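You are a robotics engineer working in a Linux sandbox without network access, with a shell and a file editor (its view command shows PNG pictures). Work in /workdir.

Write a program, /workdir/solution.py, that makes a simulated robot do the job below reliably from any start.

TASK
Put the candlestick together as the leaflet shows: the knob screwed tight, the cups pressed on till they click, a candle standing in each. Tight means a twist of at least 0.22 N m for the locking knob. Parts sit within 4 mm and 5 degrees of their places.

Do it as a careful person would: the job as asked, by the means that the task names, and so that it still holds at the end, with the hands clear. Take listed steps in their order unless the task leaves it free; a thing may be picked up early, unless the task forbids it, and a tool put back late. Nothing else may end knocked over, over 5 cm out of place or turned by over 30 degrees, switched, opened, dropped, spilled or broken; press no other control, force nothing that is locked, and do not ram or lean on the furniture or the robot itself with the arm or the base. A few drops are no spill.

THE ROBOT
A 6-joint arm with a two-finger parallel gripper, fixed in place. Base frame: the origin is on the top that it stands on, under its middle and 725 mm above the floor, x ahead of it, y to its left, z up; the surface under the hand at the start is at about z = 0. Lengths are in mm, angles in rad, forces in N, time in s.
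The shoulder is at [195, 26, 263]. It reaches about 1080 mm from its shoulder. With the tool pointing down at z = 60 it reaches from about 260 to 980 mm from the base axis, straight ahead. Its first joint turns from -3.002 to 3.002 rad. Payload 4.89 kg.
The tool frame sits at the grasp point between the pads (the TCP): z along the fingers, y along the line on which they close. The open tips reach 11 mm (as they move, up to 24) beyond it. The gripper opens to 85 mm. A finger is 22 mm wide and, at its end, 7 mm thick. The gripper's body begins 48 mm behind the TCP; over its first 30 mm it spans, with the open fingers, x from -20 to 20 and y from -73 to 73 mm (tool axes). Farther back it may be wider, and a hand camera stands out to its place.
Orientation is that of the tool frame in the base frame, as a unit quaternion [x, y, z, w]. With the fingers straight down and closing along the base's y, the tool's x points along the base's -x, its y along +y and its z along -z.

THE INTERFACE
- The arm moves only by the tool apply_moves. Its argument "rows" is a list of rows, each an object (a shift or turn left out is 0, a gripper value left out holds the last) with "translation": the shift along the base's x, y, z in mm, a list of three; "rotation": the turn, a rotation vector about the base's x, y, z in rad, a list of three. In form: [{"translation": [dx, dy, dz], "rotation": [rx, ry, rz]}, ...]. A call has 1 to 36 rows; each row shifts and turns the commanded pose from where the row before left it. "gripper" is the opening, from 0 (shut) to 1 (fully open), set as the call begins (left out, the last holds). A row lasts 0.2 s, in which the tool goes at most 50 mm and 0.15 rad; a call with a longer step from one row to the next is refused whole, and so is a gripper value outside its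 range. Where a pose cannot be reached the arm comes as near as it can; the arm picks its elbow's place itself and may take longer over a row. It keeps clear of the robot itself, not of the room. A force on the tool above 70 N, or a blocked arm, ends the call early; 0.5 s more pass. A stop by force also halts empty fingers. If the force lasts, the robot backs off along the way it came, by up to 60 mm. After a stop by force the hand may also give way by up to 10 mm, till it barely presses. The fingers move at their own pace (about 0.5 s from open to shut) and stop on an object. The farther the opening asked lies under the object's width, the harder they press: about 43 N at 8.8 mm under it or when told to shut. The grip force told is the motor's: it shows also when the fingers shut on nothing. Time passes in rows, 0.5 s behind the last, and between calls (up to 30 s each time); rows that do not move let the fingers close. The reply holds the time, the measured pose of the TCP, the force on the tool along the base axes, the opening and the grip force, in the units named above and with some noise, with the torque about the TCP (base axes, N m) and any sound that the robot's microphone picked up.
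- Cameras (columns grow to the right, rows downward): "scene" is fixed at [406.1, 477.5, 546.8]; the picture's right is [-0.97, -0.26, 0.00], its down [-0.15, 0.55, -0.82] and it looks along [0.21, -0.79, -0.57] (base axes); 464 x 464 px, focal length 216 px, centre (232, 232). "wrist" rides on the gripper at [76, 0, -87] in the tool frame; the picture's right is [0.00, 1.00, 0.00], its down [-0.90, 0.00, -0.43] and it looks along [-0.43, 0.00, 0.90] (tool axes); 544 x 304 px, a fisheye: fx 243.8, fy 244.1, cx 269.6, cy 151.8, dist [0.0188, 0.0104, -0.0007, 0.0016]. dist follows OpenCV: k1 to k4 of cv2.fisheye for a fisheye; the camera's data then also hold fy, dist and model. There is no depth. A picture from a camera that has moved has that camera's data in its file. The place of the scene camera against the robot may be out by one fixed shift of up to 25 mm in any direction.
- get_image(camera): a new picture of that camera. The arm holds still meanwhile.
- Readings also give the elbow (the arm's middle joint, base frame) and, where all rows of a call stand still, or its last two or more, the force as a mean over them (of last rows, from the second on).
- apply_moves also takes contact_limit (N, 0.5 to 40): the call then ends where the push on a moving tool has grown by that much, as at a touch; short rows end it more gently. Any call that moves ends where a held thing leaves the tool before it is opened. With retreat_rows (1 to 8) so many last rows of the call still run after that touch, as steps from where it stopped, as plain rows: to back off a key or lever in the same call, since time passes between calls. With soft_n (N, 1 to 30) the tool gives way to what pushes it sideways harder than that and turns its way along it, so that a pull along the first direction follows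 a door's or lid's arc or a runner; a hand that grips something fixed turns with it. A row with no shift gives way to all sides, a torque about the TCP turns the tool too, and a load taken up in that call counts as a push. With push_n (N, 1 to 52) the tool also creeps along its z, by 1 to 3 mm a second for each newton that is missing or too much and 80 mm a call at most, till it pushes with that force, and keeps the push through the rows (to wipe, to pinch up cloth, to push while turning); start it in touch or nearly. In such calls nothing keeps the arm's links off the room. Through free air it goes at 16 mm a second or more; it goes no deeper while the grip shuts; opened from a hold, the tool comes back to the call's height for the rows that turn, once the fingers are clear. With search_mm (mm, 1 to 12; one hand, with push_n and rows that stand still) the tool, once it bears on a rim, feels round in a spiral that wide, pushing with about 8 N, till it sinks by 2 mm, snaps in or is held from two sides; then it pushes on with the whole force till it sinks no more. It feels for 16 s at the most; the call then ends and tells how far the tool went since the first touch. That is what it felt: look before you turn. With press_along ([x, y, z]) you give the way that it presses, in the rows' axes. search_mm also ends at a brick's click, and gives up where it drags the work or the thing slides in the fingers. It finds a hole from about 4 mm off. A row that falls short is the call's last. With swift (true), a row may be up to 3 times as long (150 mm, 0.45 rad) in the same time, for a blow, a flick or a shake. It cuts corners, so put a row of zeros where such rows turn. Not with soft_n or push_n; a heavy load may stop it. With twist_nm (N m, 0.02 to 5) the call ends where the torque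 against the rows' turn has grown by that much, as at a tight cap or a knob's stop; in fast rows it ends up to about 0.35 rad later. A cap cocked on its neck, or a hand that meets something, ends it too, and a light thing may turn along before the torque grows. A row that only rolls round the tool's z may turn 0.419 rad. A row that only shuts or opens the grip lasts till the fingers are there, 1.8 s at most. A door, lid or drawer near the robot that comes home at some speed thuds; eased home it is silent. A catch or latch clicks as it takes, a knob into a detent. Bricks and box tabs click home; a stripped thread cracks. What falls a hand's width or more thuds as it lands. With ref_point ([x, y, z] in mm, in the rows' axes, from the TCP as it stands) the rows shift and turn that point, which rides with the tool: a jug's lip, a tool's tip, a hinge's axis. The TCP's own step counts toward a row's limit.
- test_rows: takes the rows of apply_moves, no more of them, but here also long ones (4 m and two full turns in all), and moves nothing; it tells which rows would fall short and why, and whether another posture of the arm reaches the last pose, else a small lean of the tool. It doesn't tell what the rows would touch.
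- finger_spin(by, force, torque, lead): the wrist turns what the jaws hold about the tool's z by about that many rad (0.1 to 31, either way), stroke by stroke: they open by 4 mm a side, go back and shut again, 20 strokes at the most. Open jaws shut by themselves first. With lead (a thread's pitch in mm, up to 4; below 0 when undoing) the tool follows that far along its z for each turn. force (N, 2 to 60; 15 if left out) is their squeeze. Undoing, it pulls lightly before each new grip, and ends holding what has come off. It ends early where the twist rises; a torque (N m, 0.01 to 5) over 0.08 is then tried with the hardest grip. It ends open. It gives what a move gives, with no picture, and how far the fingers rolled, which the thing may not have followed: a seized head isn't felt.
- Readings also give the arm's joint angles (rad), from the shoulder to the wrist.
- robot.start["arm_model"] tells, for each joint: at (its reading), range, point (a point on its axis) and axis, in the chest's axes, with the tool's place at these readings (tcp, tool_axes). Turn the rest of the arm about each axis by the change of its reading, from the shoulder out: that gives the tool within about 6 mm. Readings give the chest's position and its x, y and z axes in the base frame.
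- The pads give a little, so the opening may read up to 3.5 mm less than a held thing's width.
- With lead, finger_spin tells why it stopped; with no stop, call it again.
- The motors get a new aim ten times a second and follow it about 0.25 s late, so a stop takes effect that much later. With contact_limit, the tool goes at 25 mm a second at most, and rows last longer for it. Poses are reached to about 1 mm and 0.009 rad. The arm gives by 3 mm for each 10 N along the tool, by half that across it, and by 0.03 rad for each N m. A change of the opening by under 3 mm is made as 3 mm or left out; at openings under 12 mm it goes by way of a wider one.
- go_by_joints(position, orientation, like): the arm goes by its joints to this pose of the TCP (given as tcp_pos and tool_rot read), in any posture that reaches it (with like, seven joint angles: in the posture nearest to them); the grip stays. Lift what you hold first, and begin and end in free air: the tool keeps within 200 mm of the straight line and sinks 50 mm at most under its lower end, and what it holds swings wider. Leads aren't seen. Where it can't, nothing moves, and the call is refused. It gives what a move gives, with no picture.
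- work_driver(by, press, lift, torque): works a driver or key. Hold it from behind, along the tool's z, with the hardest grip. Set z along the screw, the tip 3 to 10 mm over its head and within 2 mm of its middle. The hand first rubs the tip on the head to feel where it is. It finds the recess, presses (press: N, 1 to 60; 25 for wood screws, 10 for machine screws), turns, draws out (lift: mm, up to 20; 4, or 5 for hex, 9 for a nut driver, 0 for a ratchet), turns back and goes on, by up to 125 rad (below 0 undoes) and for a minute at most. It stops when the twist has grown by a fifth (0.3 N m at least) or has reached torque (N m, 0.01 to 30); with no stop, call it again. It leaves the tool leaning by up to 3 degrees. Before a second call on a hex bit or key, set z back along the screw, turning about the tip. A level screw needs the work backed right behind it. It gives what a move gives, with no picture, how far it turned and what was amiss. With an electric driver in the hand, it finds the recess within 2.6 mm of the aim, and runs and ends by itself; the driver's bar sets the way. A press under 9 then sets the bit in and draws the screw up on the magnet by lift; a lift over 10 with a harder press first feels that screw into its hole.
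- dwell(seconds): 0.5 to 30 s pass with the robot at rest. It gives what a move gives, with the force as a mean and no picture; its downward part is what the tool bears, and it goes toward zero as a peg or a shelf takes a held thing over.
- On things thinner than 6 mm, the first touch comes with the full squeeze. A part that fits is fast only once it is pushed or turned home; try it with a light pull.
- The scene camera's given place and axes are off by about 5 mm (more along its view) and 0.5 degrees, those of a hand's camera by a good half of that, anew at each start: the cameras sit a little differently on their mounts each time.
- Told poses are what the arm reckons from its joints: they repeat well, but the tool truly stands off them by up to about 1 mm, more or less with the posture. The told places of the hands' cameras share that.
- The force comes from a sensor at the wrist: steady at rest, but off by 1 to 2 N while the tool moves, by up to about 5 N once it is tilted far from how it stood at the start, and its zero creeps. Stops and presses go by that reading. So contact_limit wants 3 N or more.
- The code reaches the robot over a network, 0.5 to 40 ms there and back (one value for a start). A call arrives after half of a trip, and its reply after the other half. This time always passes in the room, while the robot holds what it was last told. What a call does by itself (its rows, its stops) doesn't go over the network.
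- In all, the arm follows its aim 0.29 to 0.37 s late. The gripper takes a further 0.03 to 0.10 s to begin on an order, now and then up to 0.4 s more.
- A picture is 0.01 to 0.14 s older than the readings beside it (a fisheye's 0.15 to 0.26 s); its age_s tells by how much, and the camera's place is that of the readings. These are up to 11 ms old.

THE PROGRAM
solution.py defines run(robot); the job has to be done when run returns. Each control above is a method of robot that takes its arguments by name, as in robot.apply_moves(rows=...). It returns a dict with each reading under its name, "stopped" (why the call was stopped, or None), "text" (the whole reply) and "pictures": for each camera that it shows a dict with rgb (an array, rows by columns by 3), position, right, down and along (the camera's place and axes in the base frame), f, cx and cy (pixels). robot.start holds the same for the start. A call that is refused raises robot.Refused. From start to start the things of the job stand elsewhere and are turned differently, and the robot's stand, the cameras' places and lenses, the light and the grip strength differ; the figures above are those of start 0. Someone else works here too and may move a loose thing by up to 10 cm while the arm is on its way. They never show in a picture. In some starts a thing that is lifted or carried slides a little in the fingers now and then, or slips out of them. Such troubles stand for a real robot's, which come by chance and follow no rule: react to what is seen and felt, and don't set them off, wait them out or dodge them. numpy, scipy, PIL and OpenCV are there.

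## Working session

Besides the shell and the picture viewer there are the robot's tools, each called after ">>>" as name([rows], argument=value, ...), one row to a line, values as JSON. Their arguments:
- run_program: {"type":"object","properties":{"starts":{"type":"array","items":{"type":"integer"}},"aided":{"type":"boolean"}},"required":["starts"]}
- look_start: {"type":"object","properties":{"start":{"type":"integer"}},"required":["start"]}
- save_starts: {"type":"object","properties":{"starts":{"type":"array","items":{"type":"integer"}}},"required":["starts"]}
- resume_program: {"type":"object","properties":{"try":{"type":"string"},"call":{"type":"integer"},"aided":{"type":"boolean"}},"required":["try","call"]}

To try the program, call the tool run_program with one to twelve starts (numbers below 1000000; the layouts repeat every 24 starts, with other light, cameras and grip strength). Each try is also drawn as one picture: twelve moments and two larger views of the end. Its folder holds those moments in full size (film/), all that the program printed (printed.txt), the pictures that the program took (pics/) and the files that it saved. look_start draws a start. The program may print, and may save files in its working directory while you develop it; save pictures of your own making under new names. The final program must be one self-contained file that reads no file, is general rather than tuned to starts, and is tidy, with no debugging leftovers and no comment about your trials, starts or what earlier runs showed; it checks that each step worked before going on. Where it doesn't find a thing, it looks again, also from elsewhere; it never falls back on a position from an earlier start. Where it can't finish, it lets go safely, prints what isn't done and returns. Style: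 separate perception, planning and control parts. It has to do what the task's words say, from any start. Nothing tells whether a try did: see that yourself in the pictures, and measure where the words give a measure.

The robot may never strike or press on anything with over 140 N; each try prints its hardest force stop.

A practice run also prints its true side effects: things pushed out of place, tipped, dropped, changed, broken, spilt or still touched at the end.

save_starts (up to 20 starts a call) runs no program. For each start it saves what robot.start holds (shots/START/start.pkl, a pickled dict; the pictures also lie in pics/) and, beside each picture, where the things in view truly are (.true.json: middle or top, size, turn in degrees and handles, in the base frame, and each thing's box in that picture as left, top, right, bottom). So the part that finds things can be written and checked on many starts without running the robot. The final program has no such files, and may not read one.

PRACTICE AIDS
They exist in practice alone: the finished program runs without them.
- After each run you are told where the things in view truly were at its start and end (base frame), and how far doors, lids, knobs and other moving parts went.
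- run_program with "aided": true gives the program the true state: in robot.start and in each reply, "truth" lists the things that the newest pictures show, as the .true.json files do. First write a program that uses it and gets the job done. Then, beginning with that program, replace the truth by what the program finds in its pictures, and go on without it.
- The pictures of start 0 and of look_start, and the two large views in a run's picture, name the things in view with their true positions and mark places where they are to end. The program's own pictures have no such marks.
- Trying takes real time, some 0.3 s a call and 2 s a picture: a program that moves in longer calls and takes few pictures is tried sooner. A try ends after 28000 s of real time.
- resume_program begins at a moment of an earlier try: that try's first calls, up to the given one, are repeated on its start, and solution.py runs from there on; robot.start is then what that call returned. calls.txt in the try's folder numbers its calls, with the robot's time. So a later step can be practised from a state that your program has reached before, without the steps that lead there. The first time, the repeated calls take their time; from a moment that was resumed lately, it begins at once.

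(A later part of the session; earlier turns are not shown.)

```bash
cd /workdir; ls . src dev runs; wc -l src/*.py; cat src/a_geometry.py src/b_shapes.py
```

```text
.:
dev
pics
runs
shots
solution.py
src
start0
view

dev:
cal9.pkl
crop.py
geo.py
harness.py
lay.py
lg.sh
lib.py
lib0.py
m2.py
m3.py
m_foot.py
mk.sh
mont.py
par.sh
t1.py
t2.py
t3.py
t4.py
t5.py
t6.py
t7.py
t8.py
t9.py
vw.py
x1.py
x2.py
x3.py
x4.py
xh.py

runs:
002_start1
004_start16
005_start9
006_start9
007_start9
008_start9
009_start9
010_start9
011_start1
011_start10
011_start4
012_start0
012_start12
012_start20
012_start22
012_start3
012_start5
012_start6
012_start8

src:
a_geometry.py
b_shapes.py
c_camera.py
d_chart.py
e_kin.py
f_hand.py
   98 src/a_geometry.py
  252 src/b_shapes.py
  253 src/c_camera.py
  112 src/d_chart.py
   57 src/e_kin.py
   67 src/f_hand.py
  839 total
"""Assemble the candlestick: four arms into the foot, the knob, four cups, four candles.

Lengths are in mm and angles in rad.  A pose is a 4 x 4 matrix in the base frame.
"""
from dataclasses import dataclass
from functools import lru_cache
from itertools import product

import cv2
import numpy as np
from scipy.ndimage import maximum_filter
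from scipy.spatial.transform import Rotation

# ======================================================================================
# Geometry
# ======================================================================================

EX, EY, UP = np.eye(3)
deg = np.radians


def frame(rotation=None, position=(0, 0, 0)):
    pose = np.eye(4)
    if rotation is not None:
        pose[:3, :3] = rotation
    pose[:3, 3] = position
    return pose


def turn(vector):
    return Rotation.from_rotvec(vector).as_matrix()


def turn_vector(rotation):
    return Rotation.from_matrix(rotation).as_rotvec()


def upright(x, y, z=0.0, yaw=0.0):
    return frame(turn(yaw * UP), (x, y, z))


def shifted(pose, shift):
    return frame(pose[:3, :3], pose[:3, 3] + shift)


def turned(pose, vector, about=None):
    """The pose turned by a rotation vector about a point (its own origin by default)."""
    about = pose[:3, 3] if about is None else about
    rotation = turn(vector)
    return frame(rotation @ pose[:3, :3], about + rotation @ (pose[:3, 3] - about))


def inverse(pose):
    return frame(pose[:3, :3].T, -pose[:3, :3].T @ pose[:3, 3])


def carry(pose, points):
    return np.asarray(points, float) @ pose[:3, :3].T + pose[:3, 3]


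def unit(vectors):
    return vectors / (np.linalg.norm(vectors, axis=-1, keepdims=True) + 1e-12)


def norm(vector):
    return float(np.linalg.norm(vector))


def wrap(angle):
    return (angle + np.pi) % (2 * np.pi) - np.pi


def bearing(vector):
    return float(np.arctan2(vector[1], vector[0]))


def level(yaw):
    return np.array([np.cos(yaw), np.sin(yaw), 0.0])


def angle_between(a, b):
    return float(np.arccos(np.clip(unit(a) @ unit(b), -1, 1)))


def tilt_of(pose):
    return angle_between(pose[:3, 2], UP)


def straightened(pose, about=None):
    """The pose turned the shortest way so that its z points up."""
    return turned(pose, unit(np.cross(pose[:3, 2], UP)) * tilt_of(pose), about)


def pointing_down(heading, lean=0.0):
    """Tool rotation with the camera facing the heading; a lean swings the tips that way too."""
    return turn(heading * UP) @ turn(-lean * EY) @ np.diag([-1.0, 1.0, -1.0])


# ======================================================================================
# Shapes of the kit, of what stands round it, and of the hand
# ======================================================================================
# A shape tells how far points are from it.  The kit's shapes also give sample points on the
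# edges that an eye may see, as rows of (point, tangent, outward direction of an outline).
# A "solid" is a pair of a shape and its pose.

FOOT_TOP, STUD_TOP = 101.0, 115.0
ARM_BOTTOM, ARM_TOP = 58.0, 102.0      # an arm's frame is that of the foot it hangs in
PEG = np.array([109.7, 0.0, 113.5])    # the top of an arm's peg
PEG_LENGTH, CUP_FLOOR, CUP_RIM = 11.5, 15.2, 35.1


def edge_rows(points, tangents, outward):
    points = np.atleast_2d(points)
    return np.hstack([points, np.broadcast_to(tangents, points.shape),
                      np.broadcast_to(outward, points.shape)])


def line_edge(start, end, outward=(0, 0, 0), spacing=3.0, margin=1.8):
    start, end = np.array(start, float), np.array(end, float)
    length = norm(end - start)
    count = max(1, round((length - 2 * margin) / spacing) + 1)
    along = np.linspace(margin, length - margin, count) if count > 1 else np.array([length / 2])
    tangent = (end - start) / length
    return edge_rows(start + along[:, None] * tangent, tangent, outward)


def turned_rows(rows, pose):
    """Edge samples given in a frame, expressed in the frame that holds this pose."""
    return np.c_[carry(pose, rows[:, :3]), (rows[:, 3:].reshape(-1, 3) @ pose[:3, :3].T).reshape(-1, 6)]


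def box_distance(offsets):
    """Signed distance from a box, from how far a point is beyond each pair of its faces."""
    return np.linalg.norm(np.maximum(offsets, 0), axis=-1) + np.minimum(offsets.max(-1), 0)


class Outline:
    """A closed plane outline, counter-clockwise, with a table of signed distances."""

    def __init__(self, corners):
        self.corners = np.array(corners, float)
        sides = unit(np.roll(self.corners, -1, axis=0) - self.corners)
        self.normals = np.c_[sides[:, 1], -sides[:, 0]]
        self.sharp = (self.normals * np.roll(self.normals, 1, axis=0)).sum(1) < np.cos(deg(38))
        self.cell = max(0.25, np.ptp(self.corners, axis=0).max() / 600)
        self.low, self.high = self.corners.min(0) - 40, self.corners.max(0) + 40
        inner = np.zeros(np.ceil((self.high - self.low) / self.cell).astype(int)[::-1] + 2, np.uint8)
        cv2.fillPoly(inner, [np.round((self.corners - self.low) / self.cell).astype(np.int32)], 1)
        outside, inside = (cv2.distanceTransform(a, cv2.DIST_L2, 5) for a in (1 - inner, inner))
        self.table = (outside - inside + inner) * self.cell

    def distance(self, u, v):
        a, b = np.clip(u, self.low[0], self.high[0]), np.clip(v, self.low[1], self.high[1])
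        rows, columns = ((c - low) / self.cell + 0.5 for c, low in ((b, self.low[1]), (a, self.low[0])))
        return self.table[rows.astype(int), columns.astype(int)] + np.hypot(u - a, v - b)


class Shape:
    """corners span the shape; it looks the same again after a turn about z by period (0: any turn)."""

    def __init__(self, corners, colour=None, period=2 * np.pi):
        self.corners, self.colour, self.period = np.array(corners, float), colour, period
        self.middle = (self.corners.min(0) + self.corners.max(0)) / 2
        self.reach = float(np.linalg.norm(self.corners - self.middle, axis=1).max()) + 1

    def holds(self, points):
        return self.distance(points) < -0.3

    @lru_cache(maxsize=None)
    def filling(self, spacing):
        """Points on a grid that fill the shape."""
        axes = [np.linspace(low, high, int((high - low) / spacing) + 2)
                for low, high in zip(self.corners.min(0), self.corners.max(0))]
        points = np.stack(np.meshgrid(*[(a[1:] + a[:-1]) / 2 for a in axes]), axis=-1).reshape(-1, 3)
        return points[self.distance(points) < spacing / 4]


class Block(Shape):
    """A box that stands on its frame's origin."""

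    def __init__(self, length, width, height, colour=None):
        super().__init__(list(product((-length / 2, length / 2), (-width / 2, width / 2), (0, height))),
                         colour, np.pi)
        self.half = np.array([length, width, height]) / 2

    def distance(self, points):
        return box_distance(np.abs(points - self.middle) - self.half)


class Slab(Shape):
    """An outline in the x-z plane, with a thickness along y."""

    def __init__(self, corners, thickness, colour=None):
        self.outline, self.half = Outline(corners), thickness / 2
        super().__init__([(x, y, z) for x, z in corners for y in (-self.half, self.half)], colour)

    def distance(self, points):
        across = np.abs(points[..., 1]) - self.half
        return box_distance(np.stack([self.outline.distance(points[..., 0], points[..., 2]), across], axis=-1))

    @lru_cache(maxsize=None)
    def _creases(self):
        """Edge samples with the normals of the two faces that meet there, and if sharply."""
        corners, normals = (np.insert(a, 1, 0, axis=1) for a in (self.outline.corners, self.outline.normals))
        side, creases = self.half * EY, []
        for k, (corner, following) in enumerate(zip(corners, np.roll(corners, -1, axis=0))):
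            creases += [(line_edge(corner + s * side, following + s * side, spacing=3.5), normals[k], s * EY, True)
                        for s in (1, -1)]
            creases.append((line_edge(corner - side, corner + side, spacing=1.0, margin=2.0),
                            normals[k - 1], normals[k], self.outline.sharp[k]))
        counts = [len(crease[0]) for crease in creases]
        rows, *faces = zip(*creases)
        return np.vstack(rows), *(np.repeat(values, counts, axis=0) for values in faces)

    def edges(self, eye):
        rows, first, second, sharp = self._creases()
        facing = np.array([(normals * unit(eye - rows[:, :3])).sum(1) for normals in (first, second)])
        rim = (facing.max(0) > 0.1) & (facing.min(0) <= 0)
        return np.c_[rows[:, :6], (first + second) * rim[:, None]][rim | sharp & (facing.min(0) > 0)]


class Lathe(Shape):
    """A body of revolution about z, from its (radius, z) profile; faint corners show only as outlines."""

    def __init__(self, profile, colour=None, faint=(), spacing=3.0):
        self.profile, self.faint, self.spacing = np.array(profile, float), faint, spacing
        self.outline = Outline(profile + [(-r, z) for r, z in profile[-2:0:-1]])
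        super().__init__([r * level(k * np.pi / 6) + z * UP for r, z in profile[1:-1] for k in range(12)], colour, 0.0)

    def distance(self, points):
        return self.outline.distance(np.hypot(points[..., 0], points[..., 1]), points[..., 2])

    def edges(self, eye):
        return np.vstack([part(k, eye) for k in range(1, len(self.profile) - 1) for part in (self._ring, self._flanks)])

    def _ring(self, k, eye):
        radius, z = self.profile[k]
        angles = np.linspace(0, 2 * np.pi, max(12, int(2 * np.pi * radius / self.spacing)), False)
        radial = np.c_[np.cos(angles), np.sin(angles), 0 * angles]
        points = radius * radial + z * UP
        normals = [n[0] * radial + n[1] * UP for n in self.outline.normals[k - 1:k + 1]]
        facing = np.array([(n * unit(eye - points)).sum(1) for n in normals])
        rim = (facing.max(0) > 0) & (facing.min(0) <= 0)
        crease = (facing.min(0) > 0) & self.outline.sharp[k] & (k not in self.faint)
        tangents = np.c_[-radial[:, 1], radial[:, 0], 0 * angles]
        return edge_rows(points, tangents, (normals[0] + normals[1]) * rim[:, None])[rim | crease]

    def _flanks(self, k, eye):
        (r0, z0), (r1, z1) = self.profile[k:k + 2]
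        rows = [np.zeros((0, 9))]
        if z1 - z0 > 2.4:
            cosine = (r0 + (r1 - r0) / (z1 - z0) * (eye[2] - z0)) / (norm(eye[:2]) + 1e-9)
            for side in (1, -1) if abs(cosine) < 0.9 else ():
                radial = level(bearing(eye) + side * np.arccos(cosine))
                rows.append(line_edge(r0 * radial + z0 * UP, r1 * radial + z1 * UP, radial))
        return np.vstack(rows)


class Union(Shape):
    """Several solids taken as one shape."""

    def __init__(self, solids, colour=None):
        self.solids = solids
        super().__init__(np.vstack([carry(pose, shape.corners) for shape, pose in solids]), colour)

    def distance(self, points):
        return np.min([shape.distance(carry(inverse(pose), points)) for shape, pose in self.solids], axis=0)

    def edges(self, eye):
        return np.vstack([turned_rows(shape.edges(carry(inverse(pose), eye)), pose) for shape, pose in self.solids])


class FootShape(Shape):
    """A round plate, a neck, and a square box with a slot in each wall round the stud."""

    OUTER, INNER, SLOT, SILL, FLOOR = 28.0, 20.0, 5.5, 80.0, 50.0
    plate = Lathe([(0, 0), (72, 0), (72, 10.4), (0, 10.4)], 'black', faint=(1, 2), spacing=7.0)
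    core = Lathe([(0, 10), (23, 10), (14, 25), (14, 56), (4, 56), (4, STUD_TOP), (0, STUD_TOP)])

    def __init__(self):
        a, b, g = self.OUTER, self.INNER, self.SLOT
        corners = [(a, g), (a, a), (g, a), (g, b), (b, b), (b, g)]
        quarter = np.vstack([line_edge((*p, FOOT_TOP), (*q, FOOT_TOP), spacing=2.5)
                             for p, q in zip(corners, corners[1:] + corners[:1])])
        self.top = np.vstack([turned_rows(quarter, upright(0, 0, 0, k * np.pi / 2)) for k in range(4)])
        super().__init__(np.vstack([self.plate.corners, self.core.corners]), 'black', np.pi / 2)

    def distance(self, points):
        x, y, z = np.abs(points[..., 0]), np.abs(points[..., 1]), points[..., 2]
        box = box_distance(np.stack([x - self.OUTER, y - self.OUTER, np.maximum(self.FLOOR - z, z - FOOT_TOP)], -1))
        hollow = np.maximum(np.minimum(self.INNER - np.maximum(x, y), z - self.FLOOR - 6),
                            np.minimum(self.SLOT - np.minimum(x, y), z - self.SILL))
        return np.min([np.maximum(box, hollow), self.plate.distance(points), self.core.distance(points)], axis=0)

    def edges(self, eye):
        return np.vstack([self.top, self.plate.edges(eye)])


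class HandShape(Shape):
    """What the fingers and their links hide from the hand's camera, a little oversize."""

    def __init__(self, width):
        self.half, self.tip = width / 2, tip_reach(width)
        super().__init__(list(product((-21, 21), (-self.half - 62, self.half + 62), (-75, self.tip + 2))))

    def holds(self, points):
        x, y, back = np.abs(points[..., 0]), np.abs(points[..., 1]), self.tip - points[..., 2]
        pads = (x < 12.5) & (y > self.half - 1.2) & (y < self.half + 10 + 0.25 * back) & (back > -1.5) & (back < 45)
        inner = np.interp(back, [36, 52, 85], [self.half - 1.2, self.half - 8, 0])
        outer = np.interp(back, [36, 52, 100], [self.half + 30, self.half + 42, 75])
        return pads | (x < 21) & (y > inner) & (y < outer) & (back > 36) & (back < 100)

    def distance(self, points):
        return np.where(self.holds(points), -1.0, 10.0)


def tip_reach(width):
    """How far the finger tips lie beyond the TCP at this opening."""
    return 24.0 - 13.0 * (max(width, 0.0) / 85.0) ** 2.2


@lru_cache(maxsize=None)
def hand_shape(width):
    return HandShape(width)


def post(radius, height, colour=None):
    return Lathe([(0, 0), (radius, 0), (radius, height), (0, height)], colour)


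FOOT = FootShape()
ARM = Union([(Slab([(10.5, 58), (19.5, 58), (19.5, 80), (28.5, 80), (28.5, 58), (85, 58), (98, 61), (108, 68),
                    (115, 78), (119, 90), (120, 96), (120, 102), (100, 102), (97.3, 91.5), (95, 85.5), (90.5, 81.3),
                    (84, 79.5), (58, 79.5), (52, 81), (47.5, 84.7), (44.3, 92), (41.5, 102), (10.5, 102)], 10.0),
              np.eye(4)),
             (Lathe([(0, 101), (4, 101), (4, 112.3), (3, 114), (0, 114)], faint=(1, 2, 3), spacing=1.6),
              upright(110, 0))], 'blue')
KNOB = Lathe([(0, 0), (23, 0), (23, 3.9), (11.6, 3.9), (11.6, 17), (16.2, 17), (16.2, 33), (10.8, 39.1), (0, 39.1)],
             'red', faint=(3, 4))
CUP = Lathe([(0, 0), (7.3, 0), (7.3, 12), (20, 14.8), (20, 15.3), (13, 15.2), (13, 33), (13.55, CUP_RIM),
             (11.5, CUP_RIM), (11, 32), (11, CUP_FLOOR), (0, CUP_FLOOR)], 'yellow', faint=(2, 4, 5, 9, 10))
CANDLE = Lathe([(0, 0), (10.1, 0), (10.1, 81), (9.4, 86), (7.6, 91), (4.6, 94.6), (1.5, 96), (0, 96)], 'yellow')

ARM_RACK, CANDLE_RACK, CUP_RACK = Block(120, 165, 22, 'rack'), Block(200, 60, 28, 'wood'), Block(220, 54, 14, 'wood')
MUG = post(55, 110, 'teal')
LEAFLET = Slab([(-98, 0), (100, 0), (100, 265), (52, 265)], 420)       # the sheet faces -x
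WALL = Slab([(170, 0), (400, 0), (400, 1200), (170, 1200)], 900)        # in the leaflet's frame
STAND = [(Block(300, 444, 33), upright(0, 0, 68)), (post(80, 330), upright(60, 0)), (post(45, 900), upright(-95, -165))]
```

```bash
cd /workdir; cat src/c_camera.py
```

```text
# ======================================================================================
# Perception: pictures, and fitting shapes to them
# ======================================================================================

CAMERA_AT = np.array([76.3, 0.0, -86.3])
CAMERA_PITCH = deg(25.5)
CAMERA_MOUNT = frame(turn(-CAMERA_PITCH * EY) @ turn(np.pi / 2 * UP), CAMERA_AT)
MOUNT_DOUBT = np.array([3.0, 3.0, 5.0, 0.008, 0.008, 0.008])


def sample(image, pixels):
    """Image values at (column, row) positions of any leading shape."""
    pixels = np.asarray(pixels, np.float32)
    flat = pixels.reshape(-1, 2)
    padded = np.vstack([flat, np.zeros((-len(flat) % 512 + 512, 2), np.float32)]).reshape(-1, 512, 2)
    values = cv2.remap(image, padded, None, cv2.INTER_LINEAR, borderMode=cv2.BORDER_REPLICATE)
    return values.reshape(-1, *image.shape[2:])[:len(flat)].reshape(*pixels.shape[:-1], *image.shape[2:])


def ramp(values, low, high):
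    return np.clip((values - low) / (high - low), 0, 1)


def tones_of(image):
    """Red over green, green over blue, and green, as logarithms."""
    red, green, blue = np.moveaxis(np.log(image + 4), -1, 0)
    return np.stack([red - green, green - blue, green], axis=-1)


def colour_maps(tones):
    """How much each pixel looks like each material, from its tones against the table's hue."""
    a, b, light = np.moveaxis(tones, -1, 0)
    table = ramp(np.hypot(a - 0.01, 0.7 * (b - 0.01)), 0.075, 0.045)
    light = light - np.median(light[table > 0.5] if table.sum() > 500 else light)
    blue = ramp(-a - b, 0.36, 0.58) * ramp(-b, 0.15, 0.25) * ramp(light, 0.25, 0.0)
    red = ramp(a - np.abs(b), 0.2, 0.4)
    yellow = ramp(b - 0.8 * a, 0.14, 0.3) * ramp(b, 0.1, 0.2)
    wood = ramp(a, 0.07, 0.13) * (1 - yellow) * (1 - red)
    grey = ramp(-a - b, 0.55, 0.35)
    return {'table': table * ramp(light, -1.2, -0.8), 'blue': blue, 'red': red, 'yellow': yellow, 'wood': wood,
            'rack': np.maximum(wood, blue), 'teal': ramp(-a - np.abs(b), 0.15, 0.3),
            'black': grey * ramp(-a - b, 0.08, 0.15) * ramp(light, -0.3, -0.5),
            'paper': grey * ramp(-a - b, 0.04, 0.09) * ramp(light, -0.3, -0.05)}


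class Optics:
    """What has been learnt about one camera: its mounting error and the table's hue in it."""

    def __init__(self):
        self.error = np.eye(4)
        self.cast = np.zeros(3, np.float32)

    def learn_cast(self, views, centre):
        """Take the commonest hue on the table round this point as the table's."""
        points = np.array([(centre[0] + x, centre[1] + y, 0.0) for x, y in product(range(-240, 241, 12), repeat=2)])
        hues = np.vstack([tones_of(sample(view.smooth, view.project(points[view.sees(points)])))[:, :2]
                          for view in views])
        company = (np.linalg.norm(hues[::4, None] - hues[::4], axis=2) < 0.03).sum(1)
        common = hues[::4][company.argmax()]
        self.cast[:2] = np.median(hues[np.linalg.norm(hues - common, axis=1) < 0.05], axis=0)


class View:
    """One picture with its camera; a wrist picture also knows the tool's pose and opening."""

    def __init__(self, picture, optics, width=None):
        self.optics = optics
        self.rgb = np.asarray(picture['rgb'])
        axes = np.array([picture['right'], picture['down'], picture['along']], float).T
        self.told = frame(Rotation.from_matrix(axes).as_matrix(), picture['position'])
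        self.focal = np.array([picture['f'], picture.get('fy', picture['f'])], float)
        self.centre = np.array([picture['cx'], picture['cy']], float)
        self.fisheye = picture.get('model') == 'fisheye'
        self.distortion = np.r_[np.asarray(picture.get('dist', np.zeros(4)))[3::-1], 1.0]
        self.smooth = cv2.GaussianBlur(self.rgb.astype(np.float32), (0, 0), 0.7)
        self.tool = self.told @ inverse(CAMERA_MOUNT)
        self.own_parts = [] if width is None else [(hand_shape(round(width)), self.tool)]
        self._colours = None

    @property
    def pose(self):
        return self.told @ self.optics.error

    @property
    def eye(self):
        return self.pose[:3, 3]

    def lens(self, local):
        """Pixels of points that are given in the camera's axes."""
        radius = np.hypot(local[..., 0], local[..., 1]) + 1e-9
        angle = np.arctan2(radius, local[..., 2])
        if self.fisheye:
            angle = np.minimum(angle, 1.7)
            bent = angle * np.polyval(self.distortion, angle ** 2)
        else:
            bent = np.tan(np.minimum(angle, 1.5))
        return local[..., :2] * (bent / radius)[..., None] * self.focal + self.centre

    def project(self, points):
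        return self.lens(carry(inverse(self.pose), points))

    def in_frame(self, pixels, margin=3):
        rows, columns = self.rgb.shape[:2]
        inside = (pixels > margin).all(-1) & (pixels < [columns - 1 - margin, rows - 1 - margin]).all(-1)
        if self.fisheye:
            inside &= np.linalg.norm(pixels - self.centre, axis=-1) < columns / 2 - 6
        return inside

    def hidden(self, points, solids):
        """Which points have the hand or one of the (shape, pose) solids in front of them."""
        hidden = np.zeros(len(points), bool)
        rays = unit(self.eye - points)
        for shape, pose in self.own_parts + list(solids):
            offset = carry(pose, shape.middle) - points
            nearest = (offset * rays).sum(1)
            near = np.flatnonzero((np.linalg.norm(offset - nearest[:, None] * rays, axis=1) < shape.reach) & ~hidden)
            steps = nearest[near, None] + np.arange(-shape.reach, shape.reach, 1.2)
            between = (steps > 0.8) & (steps < np.linalg.norm(self.eye - points[near], axis=1)[:, None] - 20)
            probes = carry(inverse(pose), points[near, None] + steps[..., None] * rays[near, None])
            hidden[near] = (shape.holds(probes) & between).any(1)
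        return hidden

    def sees(self, points, solids=()):
        seen = self.in_frame(self.project(points))
        seen[seen] = ~self.hidden(points[seen], solids)
        return seen

    def cover(self, mask, solids):
        """Clear the pixels that the solids take up in a mask of the picture's size."""
        for shape, pose in solids:
            spacing = max(3, round(shape.reach / 25))
            points = carry(pose, shape.filling(spacing))
            pixels = self.project(points)
            radii = 1 + 0.75 * spacing * self.focal[0] / np.maximum(np.linalg.norm(points - self.eye, axis=1), 30)
            near = (np.abs(pixels - self.centre) < self.centre + 20).all(1)
            for pixel, radius in zip(np.round(pixels[near]).astype(int).tolist(), radii[near].round().astype(int).tolist()):
                cv2.circle(mask, pixel, radius, 0, -1)

    def colour(self, name):
        if self._colours is None:
            self._colours = colour_maps(tones_of(self.smooth) - self.optics.cast)
        return self._colours[name]


class Edges:
    """The edge samples of a shape that one view can see."""

    def __init__(self, view, shape, pose, others=()):
        rows = shape.edges(carry(inverse(pose), view.eye))
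        points = carry(pose, rows[:, :3])
        pixels = view.project(points)
        tangents = view.project(points + rows[:, 3:6] @ pose[:3, :3].T) - pixels
        scale = view.focal[0] / np.linalg.norm(points - view.eye, axis=1)
        keep = view.in_frame(pixels) & (np.linalg.norm(tangents, axis=1) > 0.25 * scale) & (points[:, 2] > -3)
        keep[keep] = ~view.hidden(points[keep], [(shape, pose), *others])
        self.view, self.colour, self.local, self.pixels = view, shape.colour, rows[keep, :3], pixels[keep]
        self.normals = unit(tangents[keep]) @ np.array([[0.0, 1.0], [-1.0, 0.0]])
        outward = view.project(points[keep] + rows[keep, 6:] @ pose[:3, :3].T) - self.pixels
        self.outline = rows[keep, 6:].any(1)
        self.normals[(outward * self.normals).sum(1) < 0] *= -1

    def find(self, window):
        """Look across each sample for a colour step; sets targets and found."""
        offsets = np.arange(-window - 1, window + 1.01, 0.25)
        across = self.pixels[:, None] + offsets[:, None] * self.normals[:, None]
        along = self.normals[:, None, ::-1] * [1, -1]
        profile = sum(sample(self.view.smooth, across + k * along) for k in (-1, 0, 1)) / 3
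        step = np.linalg.norm(profile[:, 4:] - profile[:, :-4], axis=2)
        offsets, before, here, after = offsets[3:-3], step[:, :-2], step[:, 1:-1], step[:, 2:]
        merit = np.where((here >= before) & (here > after), here * np.exp(-0.5 * (offsets / window) ** 2), 0)
        inner, outer = (sample(self.view.colour(self.colour), across[:, 3:-3] + k * self.normals[:, None]) for k in (-2, 2))
        ending = self.outline[:, None] * np.maximum(inner - outer, 0) * (window > 2.5)
        best = np.arange(len(merit)), (merit * (1 + 3 * ending)).argmax(1)
        curve = np.minimum(before[best] - 2 * here[best] + after[best], -1e-6)
        self.offsets = offsets[best[1]] + np.clip(0.125 * (before[best] - after[best]) / curve, -0.2, 0.2)
        self.targets = self.pixels + self.offsets[:, None] * self.normals
        self.strength = np.clip((merit[best] - 2.5) / 9, 0, 1)
        return self

    def tints(self):
        """How much the picture has the shape's colour just inside its outline."""
        return sample(self.view.colour(self.colour), (self.pixels - 1.8 * self.normals)[self.outline])

    def linearise(self, pose, pivot):
        """Misses in pixels, and their rates by a (shift, turn) of the shape and of the camera."""
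        camera = self.view.pose
        points = carry(pose, self.local)
        local = carry(inverse(camera), points)
        pixels = self.view.lens(local)
        rate = np.stack([((self.view.lens(local + 0.01 * e) - pixels) * self.normals).sum(1) / 0.01
                         for e in np.eye(3)], axis=1)
        world = rate @ camera[:3, :3].T
        misses = ((self.targets - pixels) * self.normals).sum(1)
        return misses, np.c_[world, np.cross(points - pivot, world)], -np.c_[rate, np.cross(local, rate)]


@dataclass
class Fit:
    pose: np.ndarray
    quality: float    # the share of edge samples that lie on an edge, lessened where the colour is wrong


def fit_shape(shape, pose, views, doubt, others=(), windows=(4, 2.5, 1.5, 1.5), axes=None,
              pivot=None, calibrate=False):
    """Fit a shape's pose to the edges in the views.

    doubt gives the prior spread of the shift along and the turn about the given axes (the
    base's by default) at the pivot.  With calibrate, the camera's mounting is fitted too.
    """
    basis = np.kron(np.eye(2), np.eye(3) if axes is None else axes)
    pivot = shape.middle if pivot is None else pivot
    spread = np.r_[doubt, MOUNT_DOUBT if calibrate else np.zeros(6)] + 1e-6
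    optics = views[0].optics
    total = np.r_[np.zeros(6), optics.error[:3, 3], turn_vector(optics.error[:3, :3])] * calibrate
    for window in windows:
        edges = [Edges(view, shape, pose, others).find(window) for view in views]
        strength = np.concatenate([e.strength for e in edges])
        if len(strength) < 8:
            return Fit(pose, 0.0)
        for scale in (window / 2, window / 4, window / 4, window / 5):
            about = carry(pose, pivot)
            misses, by_shape, by_camera = map(np.concatenate, zip(*(e.linearise(pose, about) for e in edges)))
            rates = np.c_[by_shape @ basis, by_camera] * spread
            weights = strength / (1 + (misses / scale) ** 2) / 0.7 ** 2
            step = spread * np.linalg.solve(rates.T @ (rates * weights[:, None]) + np.eye(12),
                                            rates.T @ (weights * misses) - total / spread)
            total += step
            move = basis @ step[:6]
            pose = shifted(turned(pose, move[3:], about), move[:3])
            if calibrate:
                optics.error = optics.error @ frame(turn(step[9:]), step[6:9])
    share = np.sum((np.abs(misses) < 0.8) & (strength > 0.1)) / (len(misses) + 4)
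    tints = np.concatenate([e.tints() for e in edges])
    return Fit(pose, float(share * ramp(tints.sum() / (len(tints) + 1), 0.05, 0.35)))


def best_fit(shape, guesses, views, doubt, others=(), windows=(8, 5, 3, 2), **options):
    """Try each guess, and polish those that come out best."""
    fits = sorted((fit_shape(shape, guess, views, doubt, others, windows, **options) for guess in guesses),
                  key=lambda fit: -fit.quality)
    return max((fit_shape(shape, fit.pose, views, doubt, others, (2.5, 1.5, 1.5), **options) for fit in fits[:3]),
               key=lambda fit: fit.quality)


def calibrate_on_foot(views, guess):
    """Fit the hand camera's mounting, and the foot's pose, to views of the foot from several sides."""
    plate = fit_shape(FOOT.plate, guess, views, [10, 10, 0.3, 0, 0, 0], [(post(40, FOOT_TOP), guess)],
                      (20, 14, 8, 5, 3, 2), calibrate=True)
    guesses = [turned(plate.pose, deg(yaw) * UP) for yaw in range(0, 90, 9)]
    rough = best_fit(FOOT, guesses, views, [2, 2, 0.1, 0, 0, 0.1], windows=(6, 4, 3))
    return fit_shape(FOOT, rough.pose, views, [3, 3, 0.3, 0, 0, 0.1], windows=(6, 4, 3, 2, 1.5, 1.5), calibrate=True)
```

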